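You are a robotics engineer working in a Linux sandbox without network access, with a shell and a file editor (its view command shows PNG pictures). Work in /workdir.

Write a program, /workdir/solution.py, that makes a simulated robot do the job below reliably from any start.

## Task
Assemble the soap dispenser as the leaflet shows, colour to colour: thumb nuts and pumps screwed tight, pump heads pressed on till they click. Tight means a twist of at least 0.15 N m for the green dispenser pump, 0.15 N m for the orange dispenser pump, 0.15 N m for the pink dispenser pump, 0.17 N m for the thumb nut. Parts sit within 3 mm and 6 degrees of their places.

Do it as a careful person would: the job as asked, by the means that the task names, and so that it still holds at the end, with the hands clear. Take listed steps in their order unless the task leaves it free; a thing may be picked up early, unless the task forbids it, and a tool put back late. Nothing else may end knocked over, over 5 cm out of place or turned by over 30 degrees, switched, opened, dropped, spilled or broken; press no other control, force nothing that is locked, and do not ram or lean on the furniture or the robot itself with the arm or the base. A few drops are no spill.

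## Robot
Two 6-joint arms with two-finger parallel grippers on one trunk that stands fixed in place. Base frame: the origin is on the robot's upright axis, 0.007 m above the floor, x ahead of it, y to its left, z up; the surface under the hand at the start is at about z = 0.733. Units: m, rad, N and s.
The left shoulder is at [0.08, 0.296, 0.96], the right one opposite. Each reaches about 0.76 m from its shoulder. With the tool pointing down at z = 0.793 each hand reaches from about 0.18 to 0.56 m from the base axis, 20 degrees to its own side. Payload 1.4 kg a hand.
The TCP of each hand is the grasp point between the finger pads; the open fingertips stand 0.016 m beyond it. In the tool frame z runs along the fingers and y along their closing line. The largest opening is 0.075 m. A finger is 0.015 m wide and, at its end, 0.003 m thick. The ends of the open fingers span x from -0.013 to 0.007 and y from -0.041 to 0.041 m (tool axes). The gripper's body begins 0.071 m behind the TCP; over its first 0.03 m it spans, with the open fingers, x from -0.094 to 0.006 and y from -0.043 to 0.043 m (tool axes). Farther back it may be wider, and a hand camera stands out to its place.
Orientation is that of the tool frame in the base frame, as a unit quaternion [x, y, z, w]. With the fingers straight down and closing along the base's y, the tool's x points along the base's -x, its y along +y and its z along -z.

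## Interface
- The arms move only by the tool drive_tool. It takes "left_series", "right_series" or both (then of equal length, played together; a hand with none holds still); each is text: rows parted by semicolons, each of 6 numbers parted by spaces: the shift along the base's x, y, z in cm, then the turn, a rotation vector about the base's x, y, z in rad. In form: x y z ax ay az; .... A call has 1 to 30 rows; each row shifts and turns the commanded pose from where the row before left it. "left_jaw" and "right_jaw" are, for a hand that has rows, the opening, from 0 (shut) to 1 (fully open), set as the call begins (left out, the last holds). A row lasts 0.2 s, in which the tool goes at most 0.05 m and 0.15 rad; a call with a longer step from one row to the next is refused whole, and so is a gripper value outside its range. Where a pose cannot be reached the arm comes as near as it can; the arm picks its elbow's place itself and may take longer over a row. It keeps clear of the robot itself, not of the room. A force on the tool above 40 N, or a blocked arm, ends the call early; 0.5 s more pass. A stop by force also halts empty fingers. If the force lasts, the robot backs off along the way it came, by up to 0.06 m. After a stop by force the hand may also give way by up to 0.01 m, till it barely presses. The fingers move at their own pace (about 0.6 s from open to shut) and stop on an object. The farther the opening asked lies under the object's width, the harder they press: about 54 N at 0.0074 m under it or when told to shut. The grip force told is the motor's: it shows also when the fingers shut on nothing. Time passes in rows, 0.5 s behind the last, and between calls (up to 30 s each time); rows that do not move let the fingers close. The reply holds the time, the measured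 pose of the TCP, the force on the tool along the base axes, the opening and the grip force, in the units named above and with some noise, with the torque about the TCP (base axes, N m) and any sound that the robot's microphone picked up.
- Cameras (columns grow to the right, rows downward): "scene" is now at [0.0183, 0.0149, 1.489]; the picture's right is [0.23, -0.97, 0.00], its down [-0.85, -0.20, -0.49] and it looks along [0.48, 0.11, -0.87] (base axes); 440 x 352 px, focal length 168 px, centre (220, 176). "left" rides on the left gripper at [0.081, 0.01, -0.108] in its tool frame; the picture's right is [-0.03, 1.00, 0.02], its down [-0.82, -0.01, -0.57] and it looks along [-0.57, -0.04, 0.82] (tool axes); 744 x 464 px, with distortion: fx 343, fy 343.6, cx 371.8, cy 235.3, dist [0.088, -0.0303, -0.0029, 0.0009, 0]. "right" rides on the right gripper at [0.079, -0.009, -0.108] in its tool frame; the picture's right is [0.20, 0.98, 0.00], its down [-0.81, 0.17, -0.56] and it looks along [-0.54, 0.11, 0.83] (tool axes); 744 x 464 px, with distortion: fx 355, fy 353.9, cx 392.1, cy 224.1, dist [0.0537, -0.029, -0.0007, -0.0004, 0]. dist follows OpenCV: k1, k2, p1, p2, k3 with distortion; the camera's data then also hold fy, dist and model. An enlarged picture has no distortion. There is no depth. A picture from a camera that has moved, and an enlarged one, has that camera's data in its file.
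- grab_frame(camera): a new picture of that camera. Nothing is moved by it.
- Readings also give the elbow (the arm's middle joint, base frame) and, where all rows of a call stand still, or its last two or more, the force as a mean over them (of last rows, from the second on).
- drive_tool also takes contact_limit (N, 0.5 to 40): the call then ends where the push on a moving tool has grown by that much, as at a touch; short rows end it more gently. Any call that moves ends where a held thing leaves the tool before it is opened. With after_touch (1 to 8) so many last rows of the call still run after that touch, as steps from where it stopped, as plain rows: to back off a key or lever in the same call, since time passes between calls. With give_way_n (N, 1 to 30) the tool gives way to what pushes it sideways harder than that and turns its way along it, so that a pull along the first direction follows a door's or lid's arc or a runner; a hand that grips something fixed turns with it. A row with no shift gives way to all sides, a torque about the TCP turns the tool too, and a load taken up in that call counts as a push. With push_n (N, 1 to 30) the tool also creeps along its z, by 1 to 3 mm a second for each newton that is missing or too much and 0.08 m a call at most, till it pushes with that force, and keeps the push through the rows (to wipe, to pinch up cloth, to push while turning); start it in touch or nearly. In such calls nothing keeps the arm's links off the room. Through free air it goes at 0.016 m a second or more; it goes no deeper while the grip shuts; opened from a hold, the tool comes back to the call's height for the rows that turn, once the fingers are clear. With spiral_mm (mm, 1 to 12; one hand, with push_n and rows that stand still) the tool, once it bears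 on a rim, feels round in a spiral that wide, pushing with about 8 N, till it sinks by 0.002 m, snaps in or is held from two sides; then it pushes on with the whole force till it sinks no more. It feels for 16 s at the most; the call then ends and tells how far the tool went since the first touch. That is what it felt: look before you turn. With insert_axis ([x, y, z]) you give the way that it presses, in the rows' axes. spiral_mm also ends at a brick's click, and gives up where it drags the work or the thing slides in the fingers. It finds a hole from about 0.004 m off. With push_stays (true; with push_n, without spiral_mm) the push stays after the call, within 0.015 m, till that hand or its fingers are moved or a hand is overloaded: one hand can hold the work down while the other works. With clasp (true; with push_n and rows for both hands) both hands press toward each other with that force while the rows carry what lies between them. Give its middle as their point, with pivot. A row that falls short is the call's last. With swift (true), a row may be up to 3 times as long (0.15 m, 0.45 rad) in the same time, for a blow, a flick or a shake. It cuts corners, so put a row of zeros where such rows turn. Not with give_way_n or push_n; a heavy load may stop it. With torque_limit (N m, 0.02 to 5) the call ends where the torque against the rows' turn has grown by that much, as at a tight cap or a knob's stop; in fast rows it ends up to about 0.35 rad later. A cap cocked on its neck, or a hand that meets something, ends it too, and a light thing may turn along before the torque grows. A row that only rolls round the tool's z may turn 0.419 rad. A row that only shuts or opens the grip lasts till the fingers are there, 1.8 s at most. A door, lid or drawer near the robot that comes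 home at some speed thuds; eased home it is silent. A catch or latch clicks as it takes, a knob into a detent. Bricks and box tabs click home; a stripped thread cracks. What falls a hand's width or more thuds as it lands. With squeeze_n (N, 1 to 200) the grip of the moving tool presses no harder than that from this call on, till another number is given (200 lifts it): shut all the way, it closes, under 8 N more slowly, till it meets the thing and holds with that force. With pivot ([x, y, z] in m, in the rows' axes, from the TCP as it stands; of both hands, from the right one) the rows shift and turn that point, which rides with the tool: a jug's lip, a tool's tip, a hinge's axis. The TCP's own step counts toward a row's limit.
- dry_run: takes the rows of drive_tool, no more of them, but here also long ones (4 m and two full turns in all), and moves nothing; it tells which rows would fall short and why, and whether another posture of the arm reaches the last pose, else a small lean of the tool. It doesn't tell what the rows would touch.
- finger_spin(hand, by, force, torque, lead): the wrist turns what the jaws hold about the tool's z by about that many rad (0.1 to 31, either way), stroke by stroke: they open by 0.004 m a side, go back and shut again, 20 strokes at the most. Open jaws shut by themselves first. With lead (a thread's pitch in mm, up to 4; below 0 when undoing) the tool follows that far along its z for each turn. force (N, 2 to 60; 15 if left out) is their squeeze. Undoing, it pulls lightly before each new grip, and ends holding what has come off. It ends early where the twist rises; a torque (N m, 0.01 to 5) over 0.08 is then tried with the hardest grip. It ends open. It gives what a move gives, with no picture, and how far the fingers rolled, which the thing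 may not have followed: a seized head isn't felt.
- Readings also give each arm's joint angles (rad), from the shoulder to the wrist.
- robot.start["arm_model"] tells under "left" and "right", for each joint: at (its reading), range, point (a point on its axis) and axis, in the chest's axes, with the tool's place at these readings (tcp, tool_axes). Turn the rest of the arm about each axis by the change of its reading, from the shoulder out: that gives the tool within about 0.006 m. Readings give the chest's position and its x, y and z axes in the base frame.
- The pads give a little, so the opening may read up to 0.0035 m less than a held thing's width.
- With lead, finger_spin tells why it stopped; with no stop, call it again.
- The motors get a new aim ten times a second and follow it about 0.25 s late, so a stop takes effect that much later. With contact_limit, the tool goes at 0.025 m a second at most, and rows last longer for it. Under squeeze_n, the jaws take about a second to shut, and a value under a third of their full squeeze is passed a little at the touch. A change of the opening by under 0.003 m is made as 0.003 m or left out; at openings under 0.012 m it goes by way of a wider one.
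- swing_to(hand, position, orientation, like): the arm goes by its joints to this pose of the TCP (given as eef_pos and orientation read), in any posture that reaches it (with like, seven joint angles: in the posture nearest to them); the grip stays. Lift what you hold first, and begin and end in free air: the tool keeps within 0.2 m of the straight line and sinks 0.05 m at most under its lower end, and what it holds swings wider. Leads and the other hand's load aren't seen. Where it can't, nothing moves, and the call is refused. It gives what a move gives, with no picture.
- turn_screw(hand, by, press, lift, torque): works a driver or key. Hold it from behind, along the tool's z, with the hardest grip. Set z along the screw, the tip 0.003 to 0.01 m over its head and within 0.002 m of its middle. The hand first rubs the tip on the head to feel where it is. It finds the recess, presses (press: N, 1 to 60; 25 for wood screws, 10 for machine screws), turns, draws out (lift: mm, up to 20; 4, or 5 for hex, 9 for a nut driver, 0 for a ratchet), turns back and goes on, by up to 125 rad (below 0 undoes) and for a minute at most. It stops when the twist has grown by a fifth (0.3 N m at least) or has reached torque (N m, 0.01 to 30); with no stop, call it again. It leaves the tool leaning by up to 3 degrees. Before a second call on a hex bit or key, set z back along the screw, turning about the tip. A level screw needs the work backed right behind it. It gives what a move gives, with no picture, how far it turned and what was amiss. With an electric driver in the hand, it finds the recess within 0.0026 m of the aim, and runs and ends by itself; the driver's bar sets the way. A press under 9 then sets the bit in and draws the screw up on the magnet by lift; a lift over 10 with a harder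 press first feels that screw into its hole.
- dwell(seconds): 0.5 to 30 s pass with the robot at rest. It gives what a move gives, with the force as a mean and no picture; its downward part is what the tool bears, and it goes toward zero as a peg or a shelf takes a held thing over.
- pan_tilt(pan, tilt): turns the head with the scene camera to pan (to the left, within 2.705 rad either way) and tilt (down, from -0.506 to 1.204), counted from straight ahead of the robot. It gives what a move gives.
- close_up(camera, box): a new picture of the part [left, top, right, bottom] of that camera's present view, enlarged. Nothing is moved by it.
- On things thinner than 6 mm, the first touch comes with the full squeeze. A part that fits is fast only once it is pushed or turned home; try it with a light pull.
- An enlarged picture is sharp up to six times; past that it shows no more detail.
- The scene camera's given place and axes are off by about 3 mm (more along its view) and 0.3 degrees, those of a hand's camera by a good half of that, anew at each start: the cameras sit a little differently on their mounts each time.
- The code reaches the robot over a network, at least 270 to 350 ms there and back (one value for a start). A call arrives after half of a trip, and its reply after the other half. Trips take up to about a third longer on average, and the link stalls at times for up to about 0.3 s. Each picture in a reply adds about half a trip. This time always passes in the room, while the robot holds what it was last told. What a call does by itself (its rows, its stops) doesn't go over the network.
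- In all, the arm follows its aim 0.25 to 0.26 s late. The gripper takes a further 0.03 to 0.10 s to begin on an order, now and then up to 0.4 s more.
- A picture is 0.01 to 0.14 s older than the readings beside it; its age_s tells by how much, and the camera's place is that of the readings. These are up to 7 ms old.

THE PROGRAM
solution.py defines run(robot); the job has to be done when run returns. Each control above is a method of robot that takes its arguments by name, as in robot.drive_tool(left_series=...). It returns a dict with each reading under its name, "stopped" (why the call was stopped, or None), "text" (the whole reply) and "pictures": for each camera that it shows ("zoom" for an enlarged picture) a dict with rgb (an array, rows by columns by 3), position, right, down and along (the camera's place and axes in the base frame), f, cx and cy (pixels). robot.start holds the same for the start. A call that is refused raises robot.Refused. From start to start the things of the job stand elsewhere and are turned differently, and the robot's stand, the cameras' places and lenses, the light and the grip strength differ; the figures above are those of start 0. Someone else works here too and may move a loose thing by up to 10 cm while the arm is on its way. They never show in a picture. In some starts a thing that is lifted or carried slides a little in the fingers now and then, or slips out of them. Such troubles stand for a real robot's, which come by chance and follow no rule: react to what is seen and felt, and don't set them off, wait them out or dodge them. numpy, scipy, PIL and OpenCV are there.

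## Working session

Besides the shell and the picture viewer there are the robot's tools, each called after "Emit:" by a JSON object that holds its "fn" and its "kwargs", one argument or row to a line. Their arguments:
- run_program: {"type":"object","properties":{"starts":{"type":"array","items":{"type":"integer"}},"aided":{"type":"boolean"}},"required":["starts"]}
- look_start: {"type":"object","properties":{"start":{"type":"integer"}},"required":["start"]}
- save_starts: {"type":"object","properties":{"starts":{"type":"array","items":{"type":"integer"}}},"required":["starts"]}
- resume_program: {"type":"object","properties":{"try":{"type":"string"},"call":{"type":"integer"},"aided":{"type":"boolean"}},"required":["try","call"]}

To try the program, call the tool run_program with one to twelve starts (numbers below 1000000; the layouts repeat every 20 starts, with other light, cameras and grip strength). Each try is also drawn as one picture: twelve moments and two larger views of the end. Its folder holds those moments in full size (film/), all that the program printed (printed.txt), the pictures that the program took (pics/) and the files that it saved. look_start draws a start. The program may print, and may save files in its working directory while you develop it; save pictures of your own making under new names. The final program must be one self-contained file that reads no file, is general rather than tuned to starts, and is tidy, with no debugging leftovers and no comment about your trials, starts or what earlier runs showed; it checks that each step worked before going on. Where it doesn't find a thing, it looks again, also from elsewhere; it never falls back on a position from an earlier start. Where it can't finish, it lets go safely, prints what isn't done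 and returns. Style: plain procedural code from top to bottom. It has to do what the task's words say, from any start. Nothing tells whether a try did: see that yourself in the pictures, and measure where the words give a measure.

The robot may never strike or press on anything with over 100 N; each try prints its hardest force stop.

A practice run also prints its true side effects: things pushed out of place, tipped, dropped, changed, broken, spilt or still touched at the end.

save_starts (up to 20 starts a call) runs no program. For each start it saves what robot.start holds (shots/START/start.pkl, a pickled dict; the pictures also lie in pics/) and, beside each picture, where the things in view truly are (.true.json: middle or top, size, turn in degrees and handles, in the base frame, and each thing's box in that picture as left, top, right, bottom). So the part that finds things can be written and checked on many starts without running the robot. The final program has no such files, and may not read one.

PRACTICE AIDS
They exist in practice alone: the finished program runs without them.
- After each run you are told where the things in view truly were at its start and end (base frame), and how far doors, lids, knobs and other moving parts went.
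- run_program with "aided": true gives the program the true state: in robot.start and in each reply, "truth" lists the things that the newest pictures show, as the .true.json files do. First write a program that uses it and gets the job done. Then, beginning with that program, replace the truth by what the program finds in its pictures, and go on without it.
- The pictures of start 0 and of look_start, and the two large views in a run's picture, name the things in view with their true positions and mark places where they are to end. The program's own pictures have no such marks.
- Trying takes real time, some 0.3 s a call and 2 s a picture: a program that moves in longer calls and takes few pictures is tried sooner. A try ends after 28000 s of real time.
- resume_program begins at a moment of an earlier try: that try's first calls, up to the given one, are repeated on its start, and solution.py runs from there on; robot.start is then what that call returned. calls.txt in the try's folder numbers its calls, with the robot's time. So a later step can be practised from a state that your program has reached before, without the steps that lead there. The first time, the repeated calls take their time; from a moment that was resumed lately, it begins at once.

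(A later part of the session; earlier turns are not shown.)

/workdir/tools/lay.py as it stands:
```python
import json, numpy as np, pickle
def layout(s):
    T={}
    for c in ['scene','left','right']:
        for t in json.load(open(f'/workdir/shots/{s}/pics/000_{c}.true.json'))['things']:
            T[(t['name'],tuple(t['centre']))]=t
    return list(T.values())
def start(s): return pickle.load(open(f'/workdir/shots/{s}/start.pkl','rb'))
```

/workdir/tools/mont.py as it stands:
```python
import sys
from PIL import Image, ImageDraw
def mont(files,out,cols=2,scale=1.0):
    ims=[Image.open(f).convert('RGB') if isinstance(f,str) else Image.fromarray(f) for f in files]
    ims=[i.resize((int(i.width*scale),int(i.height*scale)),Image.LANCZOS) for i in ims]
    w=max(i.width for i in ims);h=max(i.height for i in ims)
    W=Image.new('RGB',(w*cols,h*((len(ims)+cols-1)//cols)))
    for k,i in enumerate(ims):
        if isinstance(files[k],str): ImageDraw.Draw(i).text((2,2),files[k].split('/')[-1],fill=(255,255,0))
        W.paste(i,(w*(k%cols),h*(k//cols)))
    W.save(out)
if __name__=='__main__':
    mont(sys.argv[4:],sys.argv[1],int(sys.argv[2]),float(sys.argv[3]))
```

```bash
cd /workdir; python3 - <<E
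import sys; sys.path.insert(0,'tools')
from lay import *
for a,b in ((0,20),(1,21),(2,22),(3,23),(4,24),(5,25),(18,38),(18,58),(18,1018),(19,39)):
    A={(t['name'],tuple(t['centre']),t.get('yaw')) for t in layout(a)};B={(t['name'],tuple(t['centre']),t.get('yaw')) for t in layout(b)}
    print(a,b,len(A&B),A-B,B-A)
for s in (0,1,2,3,20,21,18,38,58):
    st=start(s)
    print([ (c,p['f'],p['cx'],p['cy'],p['rgb'].shape[:2]) for c,p in st['pictures'].items()], st['pictures']['scene']['position'],st['chest position'])
from scipy.spatial.transform import Rotation as Ro
for s in range(20):
    st=start(s)
    o=[]
    for h in ('left','right'):
        R=Ro.from_quat(st[h+'_orientation']).as_matrix();p=st['pictures'][h]
        o+=[np.round(R.T@(p['position']-st[h+'_eef_pos']),3),np.round(R.T@p['along'],2),np.round(R.T@p['right'],2)[0]]
    print(s,*o, st['pictures']['scene']['f'])
E
```

```text
0 20 10 {('green dispenser bottle', (0.414, 0.239, 0.797), -46.0), ('yellow t-shirt', (0.229, 0.533, 0.761), None), ('orange dispenser bottle', (0.27, 0.321, 0.797), 109.0), ('thumb nut', (0.426, -0.108, 0.755), -128.0), ('pink dispenser pump', (0.524, -0.128, 0.797), 37.0), ('orange pump head', (0.217, 0.064, 0.757), -154.0)} {('thumb nut', (0.426, -0.109, 0.755), -128.0), ('pink dispenser pump', (0.524, -0.129, 0.797), 37.0), ('orange pump head', (0.217, 0.063, 0.757), -154.0), ('green dispenser bottle', (0.414, 0.238, 0.797), -46.0), ('orange dispenser bottle', (0.271, 0.32, 0.797), 109.0)}
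1 21 15 set() {('dispenser leaflet', (0.67, 0.211, 0.879), -45.0)}
2 22 16 set() set()
3 23 15 set() set()
4 24 9 {('green dispenser bottle', (0.304, 0.094, 0.809), -36.0), ('orange dispenser bottle', (0.512, 0.27, 0.766), -42.0), ('green dispenser pump', (0.631, -0.231, 0.808), -102.0), ('lock bar', (0.504, -0.055, 0.776), 136.0), ('pink dispenser pump', (0.739, -0.119, 0.808), -65.0), ('dispenser board', (0.531, -0.027, 0.78), -44.0)} {('orange dispenser bottle', (0.512, 0.271, 0.766), -42.0), ('green dispenser bottle', (0.304, 0.095, 0.809), -36.0), ('dispenser board', (0.531, -0.026, 0.78), -44.0), ('lock bar', (0.504, -0.054, 0.776), 136.0)}
5 25 16 set() set()
18 38 15 set() set()
18 58 15 set() set()
18 1018 15 set() set()
19 39 16 set() set()
[('scene', 167.6, 220.0, 176.0, (352, 440)), ('right', 355.0, 392.1, 224.1, (464, 744)), ('left', 343.0, 371.8, 235.3, (464, 744))] [0.0183 0.0149 1.489 ] [0.0, -0.0, 0.9601]
[('scene', 213.7, 220.0, 176.0, (352, 440)), ('right', 343.5, 353.3, 236.1, (464, 744)), ('left', 345.7, 366.5, 233.9, (464, 744))] [1.8400e-02 9.0000e-04 1.4873e+00] [-0.0, 0.0001, 0.9599]
[('scene', 197.6, 220.0, 176.0, (352, 440)), ('right', 310.5, 375.4, 231.3, (464, 744)), ('left', 341.2, 365.3, 225.1, (464, 744))] [0.0216 0.0045 1.4907] [0.0, 0.0, 0.9599]
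[('scene', 207.2, 220.0, 176.0, (352, 440)), ('right', 374.6, 383.6, 226.8, (464, 744)), ('left', 302.7, 380.9, 226.2, (464, 744))] [0.0187 0.0164 1.4896] [0.0001, -0.0001, 0.9599]
[('scene', 182.8, 220.0, 176.0, (352, 440)), ('right', 318.0, 362.4, 225.9, (464, 744)), ('left', 372.2, 371.5, 239.9, (464, 744))] [0.0177 0.0128 1.4879] [0.0001, -0.0, 0.9601]
[('scene', 203.6, 220.0, 176.0, (352, 440)), ('right', 325.7, 382.1, 232.1, (464, 744)), ('left', 330.7, 386.5, 234.3, (464, 744))] [ 0.0176 -0.0081  1.487 ] [0.0001, 0.0001, 0.96]
[('scene', 197.4, 220.0, 176.0, (352, 440)), ('right', 352.4, 394.3, 237.8, (464, 744)), ('left', 315.1, 386.3, 227.4, (464, 744))] [ 0.0222 -0.0048  1.4913] [-0.0002, -0.0, 0.96]
[('scene', 167.8, 220.0, 176.0, (352, 440)), ('right', 368.3, 361.9, 233.2, (464, 744)), ('left', 327.0, 381.1, 226.7, (464, 744))] [ 0.0226 -0.004   1.4918] [-0.0001, 0.0, 0.9601]
[('scene', 176.5, 220.0, 176.0, (352, 440)), ('right', 314.6, 369.8, 232.9, (464, 744)), ('left', 330.8, 362.0, 233.3, (464, 744))] [0.0217 0.0024 1.4907] [0.0001, 0.0002, 0.9601]
0 [ 0.081  0.009 -0.108] [-0.56 -0.03  0.82] -0.03 [ 0.079 -0.009 -0.108] [-0.54  0.11  0.83] 0.2 167.6
1 [ 0.084  0.005 -0.11 ] [-0.64 -0.08  0.77] -0.03 [ 0.086 -0.013 -0.111] [-0.67  0.08  0.74] 0.09 213.7
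2 [ 0.08   0.002 -0.11 ] [-0.62 -0.03  0.78] -0.09 [ 0.08  -0.002 -0.108] [-0.58  0.08  0.81] 0.03 197.6
3 [ 0.082  0.005 -0.107] [-0.56 -0.06  0.82] -0.08 [ 0.084 -0.007 -0.111] [-0.6   0.1   0.79] 0.06 207.2
4 [ 0.079  0.011 -0.112] [-0.58 -0.07  0.81] -0.16 [ 0.075 -0.008 -0.107] [-0.63  0.12  0.77] 0.07 196.8
5 [ 0.085  0.013 -0.108] [-0.6  -0.04  0.8 ] -0.14 [ 0.075 -0.008 -0.107] [-0.66  0.08  0.75] 0.15 208.9
6 [ 0.084  0.008 -0.112] [-0.56 -0.1   0.82] -0.09 [ 0.078 -0.005 -0.109] [-0.67  0.02  0.75] 0.01 179.6
7 [ 0.078  0.005 -0.11 ] [-0.67 -0.01  0.74] -0.02 [ 0.079 -0.005 -0.111] [-0.61  0.05  0.79] 0.09 172.2
8 [ 0.082  0.009 -0.108] [-0.61 -0.02  0.79] -0.04 [ 0.081 -0.008 -0.111] [-0.66  0.07  0.75] 0.14 198.9
9 [ 0.076  0.006 -0.109] [-0.57 -0.01  0.82] -0.01 [ 0.084 -0.013 -0.109] [-0.58  0.09  0.81] 0.16 225.9
10 [ 0.082  0.013 -0.107] [-0.63 -0.13  0.76] -0.21 [ 0.08  -0.013 -0.11 ] [-0.56 -0.01  0.83] 0.12 174.2
11 [ 0.084  0.006 -0.109] [-0.6  -0.04  0.8 ] 0.0 [ 0.087 -0.014 -0.11 ] [-0.57  0.1   0.82] 0.05 211.3
12 [ 0.079  0.011 -0.109] [-0.57  0.01  0.82] -0.1 [ 0.085 -0.006 -0.108] [-0.65  0.09  0.75] 0.16 189.3
13 [ 0.082  0.01  -0.108] [-0.63 -0.09  0.77] -0.06 [ 0.075 -0.01  -0.107] [-0.6  0.1  0.8] 0.14 225.6
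14 [ 0.086  0.011 -0.109] [-0.64 -0.09  0.76] -0.07 [ 0.087 -0.008 -0.11 ] [-0.57  0.07  0.82] 0.09 168.4
15 [ 0.08   0.012 -0.11 ] [-0.6  -0.01  0.8 ] -0.12 [ 0.081 -0.007 -0.109] [-0.54  0.02  0.84] 0.05 195.2
16 [ 0.087  0.01  -0.112] [-0.66 -0.12  0.74] -0.11 [ 0.082 -0.009 -0.11 ] [-0.63  0.11  0.77] 0.15 189.6
17 [ 0.085  0.011 -0.111] [-0.56 -0.01  0.83] -0.09 [ 0.083 -0.006 -0.108] [-0.63  0.08  0.77] 0.06 176.0
18 [ 0.086  0.011 -0.112] [-0.57 -0.04  0.82] -0.16 [ 0.081 -0.011 -0.109] [-0.57  0.01  0.82] 0.15 197.4
19 [ 0.08   0.002 -0.108] [-0.57 -0.11  0.82] -0.04 [ 0.085 -0.011 -0.11 ] [-0.6   0.06  0.8 ] 0.05 178.4
```

```bash
cd /workdir; python3 - <<E
import sys; sys.path.insert(0,'tools')
from lay import *
from scipy.spatial.transform import Rotation as Ro
np.set_printoptions(precision=5,suppress=True,linewidth=150)
for h in ('left','right'):
  out=[]
  for s in range(20):
    m=start(s)['arm_model'][h]
    P=np.array(m['point']+[m['tcp']]);A=np.array(m['axis']+list(m['tool_axes']))
    ref=[0,0,0,np.pi/2,0,np.pi/2,0]
    for j in (0,1,3,4,5,6):
        R=Ro.from_rotvec(A[j]*(ref[j]-m['at'][j])/np.linalg.norm(A[j])).as_matrix()
        P[j+1:]=(P[j+1:]-P[j])@R.T+P[j];A[j+1:]=A[j+1:]@R.T
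    out.append(np.r_[P,A])
  print(h);print(np.c_[np.mean(out,0),np.std(out,0)])
E
cat > solution.py <<'E'
import numpy as np, time, os
def run(robot):
    s=robot.start
    print(os.getcwd(), os.cpu_count())
    def go(rows,**k):
        t=time.time()
        r=robot.drive_tool(left_series=';'.join(rows),**k)
        print(rows[0],len(rows),r['clock'],np.round((np.array(r['left_eef_pos'])-s['left_eef_pos'])*1000,1),r['left_joint angles'],r['left_ft_force'],r['left_moment'],'%.2f'%(time.time()-t))
        return r
    for i in range(3): go(['0 0 0 0 0 0'])
    go(['0 0 -1 0 0 0']*3)
    for i in range(2): go(['0 0 0 0 0 0'])
    for d in ('0.1 0 0','-0.1 0 0','0 0.1 0','0 -0.1 0','0 0 0.1','0 0 -0.1'):
        for i in range(7): r=go([d+' 0 0 0'])
    print(r)
E
```

```text
left
[[ 0.06     0.3     -0.0409   0.       0.       0.     ]
 [ 0.08001  0.29997 -0.       0.00002  0.00003  0.     ]
 [ 0.08001  0.29997 -0.       0.00002  0.00003  0.     ]
 [ 0.08002  0.29998  0.26399  0.00003  0.00002  0.00003]
 [ 0.32502  0.29998  0.32399  0.00004  0.00003  0.00003]
 [ 0.39902  0.3      0.36347  0.00005  0.00003  0.00005]
 [ 0.43432  0.30001  0.32399  0.00004  0.00003  0.00005]
 [ 0.56531  0.30001  0.27997  0.00004  0.00003  0.00006]
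 [ 0.       0.      -1.       0.       0.       0.     ]
 [-0.00001  1.00001  0.       0.00006  0.00002  0.     ]
 [ 0.       0.       0.       0.       0.       0.     ]
 [-0.00001  1.00001  0.       0.00006  0.00002  0.     ]
 [-0.00001  1.00001  0.       0.00006  0.00002  0.     ]
 [ 0.00005  0.00001  1.00001  0.00008  0.00003  0.00003]
 [-0.99999  0.       0.00005  0.00003  0.00007  0.00008]
 [-0.00004 -0.00001 -1.       0.00008  0.00005  0.00002]
 [-0.       1.00002 -0.00001  0.00007  0.00003  0.00006]
 [ 0.99999 -0.      -0.00005  0.00003  0.00007  0.00008]]
right
[[ 0.06    -0.3     -0.0409   0.       0.       0.     ]
 [ 0.08    -0.29998 -0.       0.00003  0.00003  0.     ]
 [ 0.08    -0.29998 -0.       0.00003  0.00003  0.     ]
 [ 0.08    -0.29999  0.264    0.00003  0.00002  0.00003]
 [ 0.325   -0.29997  0.32401  0.00003  0.00003  0.00004]
 [ 0.39901 -0.3      0.36352  0.00004  0.00003  0.00004]
 [ 0.43431 -0.29998  0.32402  0.00003  0.00003  0.00005]
 [ 0.56531 -0.3      0.28002  0.00004  0.00004  0.00005]
 [ 0.       0.       1.       0.       0.       0.     ]
 [-0.00001  1.       0.       0.00005  0.00003  0.     ]
 [ 0.       0.       0.       0.       0.       0.     ]
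 [-0.00001  1.       0.       0.00005  0.00003  0.     ]
 [-0.00001  1.      -0.       0.00005  0.00003  0.     ]
 [ 0.       0.00002 -1.       0.00008  0.00004  0.00003]
 [ 1.       0.00002  0.00001  0.00003  0.00008  0.00008]
 [ 0.00001  0.00001 -1.00002  0.00008  0.00006  0.00002]
 [-0.       1.00001 -0.       0.00007  0.00003  0.00006]
 [ 1.       0.00002  0.00001  0.00003  0.00008  0.00008]]
```

Emit:
{"fn": "run_program", "kwargs": {
  "starts": [0]
}}

```text
start 0: the program ran to its end; ended at 51 s after 48 calls; force stops 0; side effects: none; picture: runs/005_start0/film.png
truly, at the start (base frame, m): green dispenser bottle middle [0.414, 0.239, 0.797], turned -46.0 degrees; orange dispenser bottle middle [0.27, 0.321, 0.797], turned 109.0 degrees; pink dispenser bottle middle [0.209, 0.133, 0.797], turned 55.0 degrees; lock bar middle [0.383, 0.05, 0.763], turned 139.0 degrees; green dispenser pump middle [0.578, -0.067, 0.797], turned 50.0 degrees; green pump head middle [0.52, 0.16, 0.757], turned 173.0 degrees; orange dispenser pump middle [0.632, -0.006, 0.797], turned -49.0 degrees; orange pump head middle [0.217, 0.064, 0.757], turned -154.0 degrees; pink dispenser pump middle [0.524, -0.128, 0.797], turned 37.0 degrees; pink pump head middle [0.362, -0.085, 0.757], turned -27.0 degrees; thumb nut middle [0.236, 0.203, 0.755], turned -117.0 degrees; thumb nut middle [0.426, -0.108, 0.755], turned -128.0 degrees; dispenser holder middle [0.447, 0.123, 0.798], turned -41.0 degrees; dispenser leaflet middle [0.565, 0.351, 0.866], turned -44.0 degrees; dispenser board middle [0.41, 0.081, 0.767], turned -41.0 degrees; yellow t-shirt middle [0.229, 0.533, 0.761], its own corners (two of the hem, then the upper outer ends) [[0.174, 0.497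, 0.735], [0.258, 0.461, 0.735], [0.299, 0.466, 0.734], [0.138, 0.554, 0.734]], the middle of its top edge [0.311, 0.594, 0.735], 20% lying open
truly, at the end (base frame, m): green dispenser bottle middle [0.414, 0.239, 0.797], turned -46.0 degrees; orange dispenser bottle middle [0.27, 0.321, 0.797], turned 109.0 degrees; pink dispenser bottle middle [0.209, 0.133, 0.797], turned 55.0 degrees; lock bar middle [0.383, 0.05, 0.763], turned 139.0 degrees; green dispenser pump middle [0.578, -0.067, 0.797], turned 50.0 degrees; green pump head middle [0.52, 0.16, 0.757], turned 173.0 degrees; orange dispenser pump middle [0.632, -0.006, 0.797], turned -49.0 degrees; orange pump head middle [0.217, 0.064, 0.757], turned -154.0 degrees; pink dispenser pump middle [0.524, -0.128, 0.797], turned 37.0 degrees; pink pump head middle [0.362, -0.085, 0.757], turned -27.0 degrees; thumb nut middle [0.236, 0.203, 0.755], turned -117.0 degrees; thumb nut middle [0.426, -0.108, 0.755], turned -128.0 degrees; dispenser holder middle [0.447, 0.123, 0.798], turned -41.0 degrees; dispenser leaflet middle [0.565, 0.351, 0.866], turned -44.0 degrees; dispenser board middle [0.41, 0.081, 0.767], turned -41.0 degrees; yellow t-shirt middle [0.229, 0.533, 0.761], its own corners (two of the hem, then the upper outer ends) [[0.174, 0.497, 0.735], [0.258, 0.461, 0.735], [0.299, 0.466, 0.734], [0.138, 0.554, 0.734]], the middle of its top edge [0.311, 0.594, 0.735], 20% lying open
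.5   0.8 -29.1] [0.173, 0.243, 0.0, 1.707, 1.201, 1.581, 0.176] [0.7, 0.9, 0.1] [-0.03, -0.03, -0.05] 0.50
0 0 -0.1 0 0 0 1 46.5 [ -0.4   0.7 -29.1] [0.173, 0.243, 0.0, 1.707, 1.199, 1.581, 0.176] [1.9, -0.2, 0.0] [0.02, -0.01, -0.01] 0.51
0 0 -0.1 0 0 0 1 47.6 [ -0.3   0.7 -29.2] [0.173, 0.244, 0.0, 1.707, 1.199, 1.581, 0.176] [1.5, 0.1, -0.5] [-0.01, 0.04, -0.03] 0.53
0 0 -0.1 0 0 0 1 48.7 [ -0.4   0.7 -29.1] [0.173, 0.243, 0.0, 1.707, 1.199, 1.581, 0.176] [1.2, 0.1, -0.5] [0.03, -0.01, -0.04] 0.63
0 0 -0.1 0 0 0 1 49.7 [ -0.2   0.5 -29.1] [0.173, 0.243, 0.0, 1.707, 1.197, 1.581, 0.176] [3.1, 0.1, 1.4] [0.02, 0.01, -0.02] 0.51
0 0 -0.1 0 0 0 1 50.8 [  1.    0.5 -30.1] [0.173, 0.244, 0.0, 1.709, 1.192, 1.581, 0.176] [1.4, -0.5, 0.6] [0.0, 0.06, -0.03] 0.52
{'stopped': None, 'text': "clock: 50.8\nleft_eef_pos: [0.3442, 0.2445, 0.9402]\nleft_orientation: [-0.002, 1.0, 0.005, 0.0]\nleft_ft_force: [1.4, -0.5, 0.6]\nleft_moment: [0.0, 0.06, -0.03]\nleft_opening: 0.075\nleft_grip_force: 0.1\nleft_joint angles: [0.173, 0.244, 0.0, 1.709, 1.192, 1.581, 0.176]\nleft_elbow: [0.1419, 0.286, 1.2162]\nright_eef_pos: [0.3214, -0.1043, 0.9714]\nright_orientation: [-0.002, 1.0, 0.001, 0.014]\nright_ft_force: [-0.1, 0.4, -0.4]\nright_moment: [0.03, -0.01, -0.02]\nright_opening: 0.075\nright_grip_force: 0.1\nright_joint angles: [0.576, 0.326, 0.0, 1.473, 1.318, 1.585, 0.572]\nright_elbow: [0.148, -0.243, 1.2102]\nleft joints allow a turn about the tool's z of: [2.269, -1.92]\nchest position: [0.0, -0.0, 0.9601]\nchest axes: [[1.0, 0.0, 0.0], [0.0, 1.0, 0.0], [0.0, 0.0, 1.0]]\nhead pan, tilt: [0.229, 1.056]", 'clock': 50.8, 'left_eef_pos': [0.3442, 0.2445, 0.9402], 'left_orientation': [-0.002, 1.0, 0.005, 0.0], 'left_ft_force': [1.4, -0.5, 0.6], 'left_moment': [0.0, 0.06, -0.03], 'left_opening':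 0.075, 'left_grip_force': 0.1, 'left_joint angles': [0.173, 0.244, 0.0, 1.709, 1.192, 1.581, 0.176], 'left_elbow': [0.1419, 0.286, 1.2162], 'right_eef_pos': [0.3214, -0.1043, 0.9714], 'right_orientation': [-0.002, 1.0, 0.001, 0.014], 'right_ft_force': [-0.1, 0.4, -0.4], 'right_moment': [0.03, -0.01, -0.02], 'right_opening': 0.075, 'right_grip_force': 0.1, 'right_joint angles': [0.576, 0.326, 0.0, 1.473, 1.318, 1.585, 0.572], 'right_elbow': [0.148, -0.243, 1.2102], "left joints allow a turn about the tool's z of": [2.269, -1.92], 'chest position': [0.0, -0.0, 0.9601], 'chest axes': [[1.0, 0.0, 0.0], [0.0, 1.0, 0.0], [0.0, 0.0, 1.0]], 'head pan, tilt': [0.229, 1.056], 'pictures': {}}
```

```bash
cd /workdir; cat $(ls -d runs/*|tail -1)/printed.txt
```

```text
/workdir/runs/005_start0 2
0 0 0 0 0 0 1 0.9 [ 0.1 -0.1  0. ] [0.175, 0.227, 0.0, 1.611, 1.3, 1.581, 0.178] [0.5, 0.5, -0.8] [-0.01, 0.03, 0.03] 0.55
0 0 0 0 0 0 1 2.0 [ 0.1 -0.1  0. ] [0.175, 0.227, 0.0, 1.611, 1.3, 1.581, 0.178] [-0.8, 0.2, 0.7] [-0.01, 0.0, 0.0] 0.56
0 0 0 0 0 0 1 3.0 [ 0.1 -0.1  0. ] [0.175, 0.227, 0.0, 1.611, 1.3, 1.581, 0.178] [0.3, -1.3, -1.1] [0.02, -0.01, 0.01] 0.56
0 0 -1 0 0 0 3 4.5 [  0.3   0.4 -26.5] [0.173, 0.225, 0.0, 1.716, 1.189, 1.581, 0.178] [2.7, -1.0, 1.6] [0.01, 0.02, -0.01] 0.82
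0 0 0 0 0 0 1 5.5 [  0.1   0.  -26.7] [0.175, 0.227, 0.0, 1.716, 1.189, 1.581, 0.178] [0.1, -0.7, 0.9] [0.01, 0.06, 0.01] 0.54
0 0 0 0 0 0 1 6.6 [  0.1   0.  -26.7] [0.175, 0.227, 0.0, 1.716, 1.189, 1.581, 0.178] [0.3, 0.7, 0.9] [0.02, 0.02, 0.01] 0.69
0.1 0 0 0 0 0 1 7.6 [  0.3   0.1 -27.2] [0.175, 0.229, 0.0, 1.714, 1.189, 1.581, 0.178] [-0.9, -0.1, 0.2] [0.03, 0.0, 0.03] 0.56
0.1 0 0 0 0 0 1 8.7 [  0.   -0.2 -28.2] [0.175, 0.234, 0.0, 1.714, 1.19, 1.581, 0.178] [-1.3, 1.4, -0.9] [0.01, -0.02, 0.0] 0.55
0.1 0 0 0 0 0 1 9.7 [ -0.1   0.  -28.8] [0.175, 0.236, 0.0, 1.714, 1.19, 1.581, 0.178] [-2.3, 0.0, -1.0] [-0.03, -0.01, 0.02] 0.52
0.1 0 0 0 0 0 1 10.8 [  1.3  -0.2 -29.1] [0.175, 0.241, 0.0, 1.709, 1.19, 1.581, 0.178] [-3.6, -0.6, -0.8] [0.03, 0.04, 0.0] 0.54
0.1 0 0 0 0 0 1 11.8 [  2.   -0.3 -29.5] [0.173, 0.244, 0.0, 1.705, 1.19, 1.581, 0.178] [-3.4, -0.1, 0.0] [0.02, 0.02, 0.02] 0.63
0.1 0 0 0 0 0 1 12.8 [  3.4  -0.4 -29.3] [0.173, 0.246, 0.0, 1.702, 1.19, 1.581, 0.178] [-1.4, 0.5, -0.1] [-0.02, -0.01, 0.01] 0.51
0.1 0 0 0 0 0 1 13.8 [  5.   -0.7 -29. ] [0.173, 0.251, 0.0, 1.695, 1.19, 1.581, 0.178] [-1.6, 0.1, -1.3] [-0.01, -0.01, 0.03] 0.49
-0.1 0 0 0 0 0 1 14.8 [  5.1  -0.7 -29. ] [0.173, 0.251, 0.0, 1.695, 1.19, 1.581, 0.178] [-2.5, -0.4, 0.1] [-0.01, -0.01, 0.03] 0.52
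-0.1 0 0 0 0 0 1 15.9 [  5.1  -0.8 -29. ] [0.173, 0.251, 0.0, 1.695, 1.19, 1.581, 0.178] [0.0, -0.5, 0.7] [-0.03, 0.01, 0.03] 0.56
-0.1 0 0 0 0 0 1 17.0 [  4.7  -1.7 -28.9] [0.176, 0.251, 0.0, 1.695, 1.19, 1.581, 0.178] [2.9, 0.1, 0.8] [0.03, 0.02, -0.02] 0.71
-0.1 0 0 0 0 0 1 18.1 [  4.6  -1.2 -29. ] [0.175, 0.251, 0.0, 1.695, 1.19, 1.581, 0.178] [0.9, 0.6, -1.2] [-0.04, 0.04, 0.02] 0.56
-0.1 0 0 0 0 0 1 19.1 [  4.1  -0.9 -29.9] [0.175, 0.251, 0.0, 1.698, 1.19, 1.581, 0.178] [0.9, -1.1, 1.4] [0.01, -0.01, -0.02] 0.61
-0.1 0 0 0 0 0 1 20.2 [  2.5   0.  -30.9] [0.173, 0.25, 0.0, 1.705, 1.189, 1.581, 0.178] [3.6, -1.3, 1.6] [-0.04, -0.01, 0.01] 0.58
-0.1 0 0 0 0 0 1 21.2 [  0.3  -0.8 -32.4] [0.176, 0.25, 0.0, 1.712, 1.189, 1.581, 0.178] [4.5, -0.6, 0.7] [0.0, 0.0, -0.03] 0.60
0 0.1 0 0 0 0 1 22.3 [  0.5   0.3 -32.3] [0.173, 0.25, 0.0, 1.712, 1.189, 1.581, 0.178] [2.2, -0.3, -0.1] [0.01, 0.05, -0.05] 0.71
0 0.1 0 0 0 0 1 23.3 [  0.5   0.6 -32.4] [0.171, 0.25, 0.0, 1.712, 1.189, 1.581, 0.178] [2.5, -1.3, 0.8] [0.01, -0.01, 0.0] 0.50
0 0.1 0 0 0 0 1 24.3 [  0.5   1.1 -32.3] [0.171, 0.25, 0.0, 1.714, 1.189, 1.581, 0.175] [2.1, -0.4, 1.0] [-0.02, 0.0, 0.01] 0.49
0 0.1 0 0 0 0 1 25.4 [  0.3   1.5 -32. ] [0.169, 0.248, 0.0, 1.714, 1.189, 1.581, 0.175] [4.3, -1.6, 1.5] [0.0, 0.09, 0.0] 0.56
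0 0.1 0 0 0 0 1 26.5 [  0.2   2.5 -32.1] [0.166, 0.246, 0.0, 1.716, 1.189, 1.581, 0.171] [2.1, -0.9, 0.6] [-0.02, 0.02, 0.06] 0.53
0 0.1 0 0 0 0 1 27.6 [  0.5   3.4 -32.3] [0.164, 0.246, 0.0, 1.714, 1.189, 1.581, 0.169] [1.3, -0.6, -0.2] [0.02, 0.04, 0.02] 0.62
0 0.1 0 0 0 0 1 28.6 [  0.1   4.9 -31.8] [0.161, 0.243, 0.0, 1.717, 1.189, 1.581, 0.166] [2.6, -1.3, 0.3] [-0.03, 0.02, 0.0] 0.49
0 -0.1 0 0 0 0 1 29.7 [  0.1   4.8 -31.9] [0.161, 0.244, 0.0, 1.717, 1.189, 1.581, 0.166] [2.0, -0.5, 0.0] [0.05, 0.03, 0.02] 0.53
0 -0.1 0 0 0 0 1 30.8 [  0.    4.5 -31.9] [0.162, 0.243, 0.0, 1.717, 1.189, 1.581, 0.166] [2.1, 0.1, -0.3] [0.03, 0.03, 0.0] 0.50
0 -0.1 0 0 0 0 1 31.9 [ -0.1   3.8 -31.8] [0.164, 0.243, 0.0, 1.717, 1.189, 1.581, 0.166] [1.8, 0.1, 1.7] [0.01, 0.02, -0.01] 0.54
0 -0.1 0 0 0 0 1 32.9 [ -0.3   3.  -31.9] [0.166, 0.244, 0.0, 1.717, 1.189, 1.581, 0.168] [0.7, -0.3, 0.9] [0.0, 0.04, 0.02] 0.64
0 -0.1 0 0 0 0 1 34.0 [ -0.3   2.8 -31.9] [0.166, 0.244, 0.0, 1.717, 1.189, 1.581, 0.169] [1.7, -0.4, 0.5] [-0.02, 0.03, -0.06] 0.50
0 -0.1 0 0 0 0 1 35.1 [ -0.4   1.8 -31.9] [0.169, 0.244, 0.0, 1.717, 1.189, 1.581, 0.171] [0.8, -0.6, -0.9] [0.01, 0.04, -0.02] 0.53
0 -0.1 0 0 0 0 1 36.1 [ -0.5   0.9 -31.9] [0.173, 0.244, 0.0, 1.717, 1.189, 1.581, 0.175] [0.9, -0.4, 0.4] [0.0, 0.0, -0.03] 0.50
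0 0 0.1 0 0 0 1 37.1 [ -0.6   1.  -31.8] [0.173, 0.244, 0.0, 1.717, 1.189, 1.581, 0.175] [0.1, 1.1, -0.3] [0.02, 0.0, -0.02] 0.49
0 0 0.1 0 0 0 1 38.2 [ -0.6   1.  -31.8] [0.173, 0.244, 0.0, 1.717, 1.189, 1.581, 0.175] [0.6, 0.8, -0.6] [-0.01, -0.01, 0.0] 0.62
0 0 0.1 0 0 0 1 39.2 [ -0.7   0.9 -31.8] [0.173, 0.243, 0.0, 1.717, 1.189, 1.581, 0.175] [-0.4, -0.2, -0.2] [-0.01, -0.01, 0.01] 0.50
0 0 0.1 0 0 0 1 40.3 [ -0.8   1.  -31.7] [0.173, 0.244, 0.0, 1.717, 1.19, 1.581, 0.175] [0.0, 0.3, -0.2] [-0.01, 0.0, -0.04] 0.50
0 0 0.1 0 0 0 1 41.3 [ -1.5   0.9 -31.5] [0.173, 0.243, 0.0, 1.716, 1.192, 1.581, 0.175] [0.9, 1.0, -2.1] [-0.02, -0.04, -0.02] 0.50
0 0 0.1 0 0 0 1 42.3 [ -1.    1.  -30.2] [0.173, 0.243, 0.0, 1.712, 1.196, 1.581, 0.175] [-0.3, 0.9, -1.0] [-0.01, -0.02, 0.0] 0.51
0 0 0.1 0 0 0 1 43.3 [ -1.    1.  -28.8] [0.173, 0.243, 0.0, 1.707, 1.203, 1.581, 0.175] [-1.1, 0.2, -1.0] [-0.01, -0.04, -0.04] 0.64
0 0 -0.1 0 0 0 1 44.4 [ -0.6   0.8 -29. ] [0.173, 0.243, 0.0, 1.707, 1.201, 1.581, 0.176] [0.6, -0.4, -0.3] [0.02, -0.03, -0.04] 0.50
0 0 -0.1 0 0 0 1 45.4 [ -0.5   0.8 -29.1] [0.173, 0.243, 0.0, 1.707, 1.201, 1.581, 0.176] [0.7, 0.9, 0.1] [-0.03, -0.03, -0.05] 0.50
0 0 -0.1 0 0 0 1 46.5 [ -0.4   0.7 -29.1] [0.173, 0.243, 0.0, 1.707, 1.199, 1.581, 0.176] [1.9, -0.2, 0.0] [0.02, -0.01, -0.01] 0.51
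0 0 -0.1 0 0 0 1 47.6 [ -0.3   0.7 -29.2] [0.173, 0.244, 0.0, 1.707, 1.199, 1.581, 0.176] [1.5, 0.1, -0.5] [-0.01, 0.04, -0.03] 0.53
0 0 -0.1 0 0 0 1 48.7 [ -0.4   0.7 -29.1] [0.173, 0.243, 0.0, 1.707, 1.199, 1.581, 0.176] [1.2, 0.1, -0.5] [0.03, -0.01, -0.04] 0.63
0 0 -0.1 0 0 0 1 49.7 [ -0.2   0.5 -29.1] [0.173, 0.243, 0.0, 1.707, 1.197, 1.581, 0.176] [3.1, 0.1, 1.4] [0.02, 0.01, -0.02] 0.51
0 0 -0.1 0 0 0 1 50.8 [  1.    0.5 -30.1] [0.173, 0.244, 0.0, 1.709, 1.192, 1.581, 0.176] [1.4, -0.5, 0.6] [0.0, 0.06, -0.03] 0.52
{'stopped': None, 'text': "clock: 50.8\nleft_eef_pos: [0.3442, 0.2445, 0.9402]\nleft_orientation: [-0.002, 1.0, 0.005, 0.0]\nleft_ft_force: [1.4, -0.5, 0.6]\nleft_moment: [0.0, 0.06, -0.03]\nleft_opening: 0.075\nleft_grip_force: 0.1\nleft_joint angles: [0.173, 0.244, 0.0, 1.709, 1.192, 1.581, 0.176]\nleft_elbow: [0.1419, 0.286, 1.2162]\nright_eef_pos: [0.3214, -0.1043, 0.9714]\nright_orientation: [-0.002, 1.0, 0.001, 0.014]\nright_ft_force: [-0.1, 0.4, -0.4]\nright_moment: [0.03, -0.01, -0.02]\nright_opening: 0.075\nright_grip_force: 0.1\nright_joint angles: [0.576, 0.326, 0.0, 1.473, 1.318, 1.585, 0.572]\nright_elbow: [0.148, -0.243, 1.2102]\nleft joints allow a turn about the tool's z of: [2.269, -1.92]\nchest position: [0.0, -0.0, 0.9601]\nchest axes: [[1.0, 0.0, 0.0], [0.0, 1.0, 0.0], [0.0, 0.0, 1.0]]\nhead pan, tilt: [0.229, 1.056]", 'clock': 50.8, 'left_eef_pos': [0.3442, 0.2445, 0.9402], 'left_orientation': [-0.002, 1.0, 0.005, 0.0], 'left_ft_force': [1.4, -0.5, 0.6], 'left_moment': [0.0, 0.06, -0.03], 'left_opening': 0.075, 'left_grip_force': 0.1, 'left_joint angles': [0.173, 0.244, 0.0, 1.709, 1.192, 1.581, 0.176], 'left_elbow': [0.1419, 0.286, 1.2162], 'right_eef_pos': [0.3214, -0.1043, 0.9714], 'right_orientation': [-0.002, 1.0, 0.001, 0.014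], 'right_ft_force': [-0.1, 0.4, -0.4], 'right_moment': [0.03, -0.01, -0.02], 'right_opening': 0.075, 'right_grip_force': 0.1, 'right_joint angles': [0.576, 0.326, 0.0, 1.473, 1.318, 1.585, 0.572], 'right_elbow': [0.148, -0.243, 1.2102], "left joints allow a turn about the tool's z of": [2.269, -1.92], 'chest position': [0.0, -0.0, 0.9601], 'chest axes': [[1.0, 0.0, 0.0], [0.0, 1.0, 0.0], [0.0, 0.0, 1.0]], 'head pan, tilt': [0.229, 1.056], 'pictures': {}}
```

```bash
cd /workdir; mkdir -p src exp
cat > src/a_kin.py <<'E'
import numpy as np
import cv2
from scipy.spatial.transform import Rotation

HANDS = ("left", "right")
UP = np.array([0.0, 0.0, 1.0])


# ---------------------------------------------------------------- geometry

def unit(v):
    v = np.asarray(v, float)
    return v / (np.linalg.norm(v, axis=-1, keepdims=True) + 1e-12)


def rot(v):
    return cv2.Rodrigues(np.asarray(v, float))[0]


def rotvec(R):
    return Rotation.from_matrix(R).as_rotvec()


def pose(p=(0, 0, 0), R=None):
    T = np.eye(4)
    T[:3, 3] = p
    if R is not None:
        T[:3, :3] = R
    return T


def inv(T):
    return pose(-T[:3, :3].T @ T[:3, 3], T[:3, :3].T)


def apply(T, p):
    return np.asarray(p, float) @ T[:3, :3].T + T[:3, 3]


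def spin(angle):
    return pose(R=rot(UP * angle))


def shifted(T, d):
    return pose(T[:3, 3] + d, T[:3, :3])


def nudged(T, d):
    """T shifted by d[:3] and turned about its own origin by d[3:], both in the outer axes."""
    return pose(T[:3, 3] + d[:3], rot(d[3:6]) @ T[:3, :3])


def gap(A, B):
    """The nudge that takes pose A to pose B."""
    return np.r_[B[:3, 3] - A[:3, 3], rotvec(B[:3, :3] @ A[:3, :3].T)]


def wrap(a):
    return (a + np.pi) % (2 * np.pi) - np.pi


def tool_axes(heading, lean):
    """Fingers closing level, leaning from straight down toward the heading."""
    return rot(UP * heading) @ rot([0, np.pi - lean, 0])


# ---------------------------------------------------------------- kinematics

JOINT_AXIS = (2, 1, 1, 1, 2, 0)
LINKS = np.array([[0.02, 0, 0], [0, 0, 0.264], [0.245, 0, 0.06], [0.074, 0, 0], [0, 0, 0], [0.1663, 0, -0.044]])
FLANGE = np.array([[0.0, 0, 1], [0, 1, 0], [-1, 0, 0]])
JOINT_LOW = np.array([-2.5, -1.536, -1.536, -1.536, -1.536, -2.059])
JOINT_HIGH = np.array([2.5, 2.059, 1.483, 1.536, 1.536, 2.059])
JOINT_ZERO = np.array([0, 0, np.pi / 2, 0, np.pi / 2, 0])
JOINT_SIGN = {"left": np.array([-1, 1, 1, 1, 1, -1]), "right": np.array([1, 1, 1, 1, -1, 1])}
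ARM_BASE = {"left": np.array([0.06, 0.3, 0.96]), "right": np.array([0.06, -0.3, 0.96])}


def chain(hand, q):
    """Joint places, joint axes and tool pose for joint angles of any batch shape."""
    q = np.asarray(q, float)
    batch = q.shape[:-1]
    R = np.broadcast_to(np.eye(3), batch + (3, 3))
    p = np.broadcast_to(ARM_BASE[hand], batch + (3,))
    places, axes = [], []
    for j, k in enumerate(JOINT_AXIS):
        places.append(p)
        axes.append(R[..., k])
        a, b = (k + 1) % 3, (k + 2) % 3
        M = np.zeros(batch + (3, 3))
        M[..., k, k] = 1
        M[..., a, a] = M[..., b, b] = np.cos(q[..., j])
        M[..., b, a] = np.sin(q[..., j])
        M[..., a, b] = -M[..., b, a]
        R = R @ M
        p = p + R @ LINKS[j]
    T = np.zeros(batch + (4, 4))
    T[..., :3, :3], T[..., :3, 3], T[..., 3, 3] = R @ FLANGE, p, 1
    return np.stack(places, -2), np.stack(axes, -2), T


def fk(hand, q):
    return chain(hand, q)[2]


def jacobian(hand, q):
    places, axes, T = chain(hand, q)
    return np.r_[np.cross(axes, T[:3, 3] - places).T, axes.T]


def ik(hand, T):
    """Joint angles for tool poses, and how far (rad) they stay from limits and from a stretched arm."""
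    R = T[..., :3, :3] @ FLANGE.T
    w = T[..., :3, 3] - R @ LINKS[5] - ARM_BASE[hand]
    q1 = np.arctan2(w[..., 1], w[..., 0])
    c, s = np.cos(q1)[..., None], np.sin(q1)[..., None]
    ahead, side = c * R[..., 0, :] + s * R[..., 1, :], c * R[..., 1, :] - s * R[..., 0, :]
    q5 = np.arcsin(np.clip(side[..., 0], -1, 1))
    q6 = np.arctan2(-side[..., 2], side[..., 1])
    pitch = np.arctan2(-R[..., 2, 0], ahead[..., 0])
    r = np.hypot(w[..., 0], w[..., 1]) - LINKS[0, 0] - LINKS[3, 0] * np.cos(pitch)
    h = w[..., 2] + LINKS[3, 0] * np.sin(pitch)
    upper, fore = LINKS[1, 2], np.linalg.norm(LINKS[2])
    cos_bend = (r * r + h * h - upper ** 2 - fore ** 2) / (2 * upper * fore)
    bend = np.arccos(np.clip(cos_bend, -1, 1))
    q2 = np.arctan2(r, h) - np.arctan2(fore * np.sin(bend), upper + fore * np.cos(bend))
    q3 = bend - np.arctan2(LINKS[2, 0], LINKS[2, 2])
    q = np.stack([q1, q2, q3, wrap(pitch - q2 - q3), q5, q6], -1)
    room = np.minimum(q - JOINT_LOW, JOINT_HIGH - q).min(-1)
    return q, np.minimum(room, np.where(cos_bend < 1, bend, 1 - cos_bend) - 0.25)
E
cat > exp/dev0.py <<'E'

import pickle, time
ARM={h:{} for h in HANDS}; LOG=[]; PICS=[]
def read(r):
    for h in HANDS:
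        q0=(np.delete(r[h+'_joint angles'],2)-JOINT_ZERO)*JOINT_SIGN[h]
        T=pose(r[h+'_eef_pos'],Rotation.from_quat(r[h+'_orientation']).as_matrix())
        W=np.r_[[1/1e-4]*3,[1/6e-4]*3]
        A=np.r_[jacobian(h,q0)*W[:,None],np.eye(6)/6e-4]
        ARM[h]['q']=q0+np.linalg.lstsq(A,np.r_[gap(fk(h,q0),T)*W,np.zeros(6)],rcond=None)[0]
        ARM[h]['r']={k:v for k,v in r.items() if k not in('pictures','text')}
def send(robot,h,Ts,**kw):
    for i in range(0,len(Ts),30):
        rows=[]
        for T in Ts[i:i+30]:
            d=gap(ARM[h]['cmd'],T); ARM[h]['cmd']=T
            rows.append('%.4f %.4f %.4f %.6f %.6f %.6f'%(*(d[:3]*100),*d[3:]))
        r=robot.drive_tool(**{h+'_series':';'.join(rows)},**kw); read(r)
        LOG.append((h,ik(h,T)[0],ARM[h]['q'],ARM[h]['r']))
        if r['stopped'] or 'reach' in r['text']: print(r['stopped'],[l for l in r['text'].split('\n') if 'reach' in l])
    return r
def goq(robot,h,q,**kw):
    q0=ik(h,ARM[h]['cmd'])[0]
    n=1
    while True:
        Ts=fk(h,np.linspace(q0,q,n+1))
        d=np.array([gap(a,b) for a,b in zip(Ts[:-1],Ts[1:])])
        if np.linalg.norm(d[:,:3],axis=1).max()<.04 and np.linalg.norm(d[:,3:],axis=1).max()<.14: break
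        n+=1
    return send(robot,h,list(Ts[1:]),**kw)
def snap(robot,cam,box=None):
    r=robot.grab_frame(camera=cam) if box is None else robot.close_up(camera=cam,box=[float(b) for b in box])
    p=dict(list(r['pictures'].values())[0]); p['cam']=cam; p['box']=box; p['truth']=r.get('truth')
    if cam in ARM: p['q']=ARM[cam]['q']; p['r']=ARM[cam]['r']
    PICS.append(p); return p
def begin(robot):
    read(robot.start)
    for h in HANDS: ARM[h]['cmd']=fk(h,ARM[h]['q'])
def end(robot):
    pickle.dump((LOG,PICS,{k:v for k,v in robot.start.items()}),open('log.pkl','wb'))
E
cat > exp/e1.py <<'E'

def run(robot):
    begin(robot); t0=time.time()
    tr={t['name']:t for t in robot.start['truth']}
    b=tr['dispenser board'];hd=tr['dispenser holder']
    B=pose(b['centre'][:2]+[hd['foot_top_z'][0]],rot(UP*np.radians(b['yaw'])))
    park={'left':np.array([1.1,-.2,.3,1.3,0,0]),'right':np.array([-.7,-.2,.3,1.3,0,0])}
    for h in HANDS: goq(robot,h,park[h])
    c=B[:3,3]-robot.start['pictures']['scene']['position']
    robot.pan_tilt(pan=float(np.arctan2(c[1],c[0])),tilt=float(np.arctan2(-c[2],np.hypot(c[0],c[1]))))
    p=snap(robot,'scene')
    def px(p,X):
        d=X-p['position'];z=d@p['along'];return np.array([p['cx']+p['f']*d@p['right']/z,p['cy']+p['f']*d@p['down']/z])
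    def zoom(cam,p,X,z):
        u=px(p,X);s=np.array(p['rgb'].shape[1::-1]);w=s/z/2;u=np.clip(u,w,s-w)
        return snap(robot,cam,np.r_[u-w,u+w])
    zoom('scene',p,B[:3,3],2)
    for x in (-.28,-.1,.08,.24):
        for y in (-.08,.1): zoom('scene',p,apply(B,[x,y,0]),6)
    print('scene',time.time()-t0)
    rng=np.random.default_rng(1)
    for h in HANDS:
        n=0
        while n<12:
            X=apply(B,[rng.uniform(-.2,.22),rng.uniform(-.12,.06),rng.uniform(.15,.19)])
            d=X-ARM_BASE[h];lean=rng.uniform(-.1,.9)
            T=pose(X+UP*max(0,lean-.5)*.1,tool_axes(np.arctan2(d[1],d[0])+rng.uniform(-1.5,1.5),lean))
            q,room=ik(h,T)
            ray=T[:3,:3]@[-.45,0,.89];C=apply(T,[.08,0,-.11]);hit=apply(inv(B),C+ray*(B[2,3]-C[2])/ray[2])
            if room<.1 or abs(hit[0])>.3 or abs(hit[1])>.2 or apply(inv(B),chain(h,q)[0][3:])[:,1].max()>.16: continue
            goq(robot,h,q); send(robot,h,[ARM[h]['cmd']]); snap(robot,h); n+=1
        goq(robot,h,park[h])
    print('done',time.time()-t0)
    end(robot)
E
cat src/a_kin.py exp/dev0.py exp/e1.py > solution.py
python3 - <<E
import sys; sys.path.insert(0,'tools')
from lay import *
from solution import *
s=start(3);read(s)
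for h in HANDS: print(fk(h,ARM[h]['q'])[:3,3],s[h+'_eef_pos'],ARM[h]['q']-ik(h,fk(h,ARM[h]['q']))[0])
q=np.random.uniform([-1,0,-1,-1,-1,-2],[1,1,.3,1,1,2],(1000,6));print(np.abs(ik('left',fk('left',q))[0]-q).max())
E
```

```text
[0.32592266 0.22661737 0.98080424] [0.3259, 0.2266, 0.9808] [ 0.00000000e+00 -2.77555756e-17 -2.77555756e-17  2.22044605e-16
 -1.73472348e-18  5.55111512e-17]
[ 0.29106387 -0.41410091  0.9780552 ] [0.2911, -0.4141, 0.9781] [ 1.11022302e-16 -8.32667268e-17 -3.60822483e-16  4.44089210e-16
 -6.93889390e-18  1.66533454e-16]
6.994405055138486e-15
```

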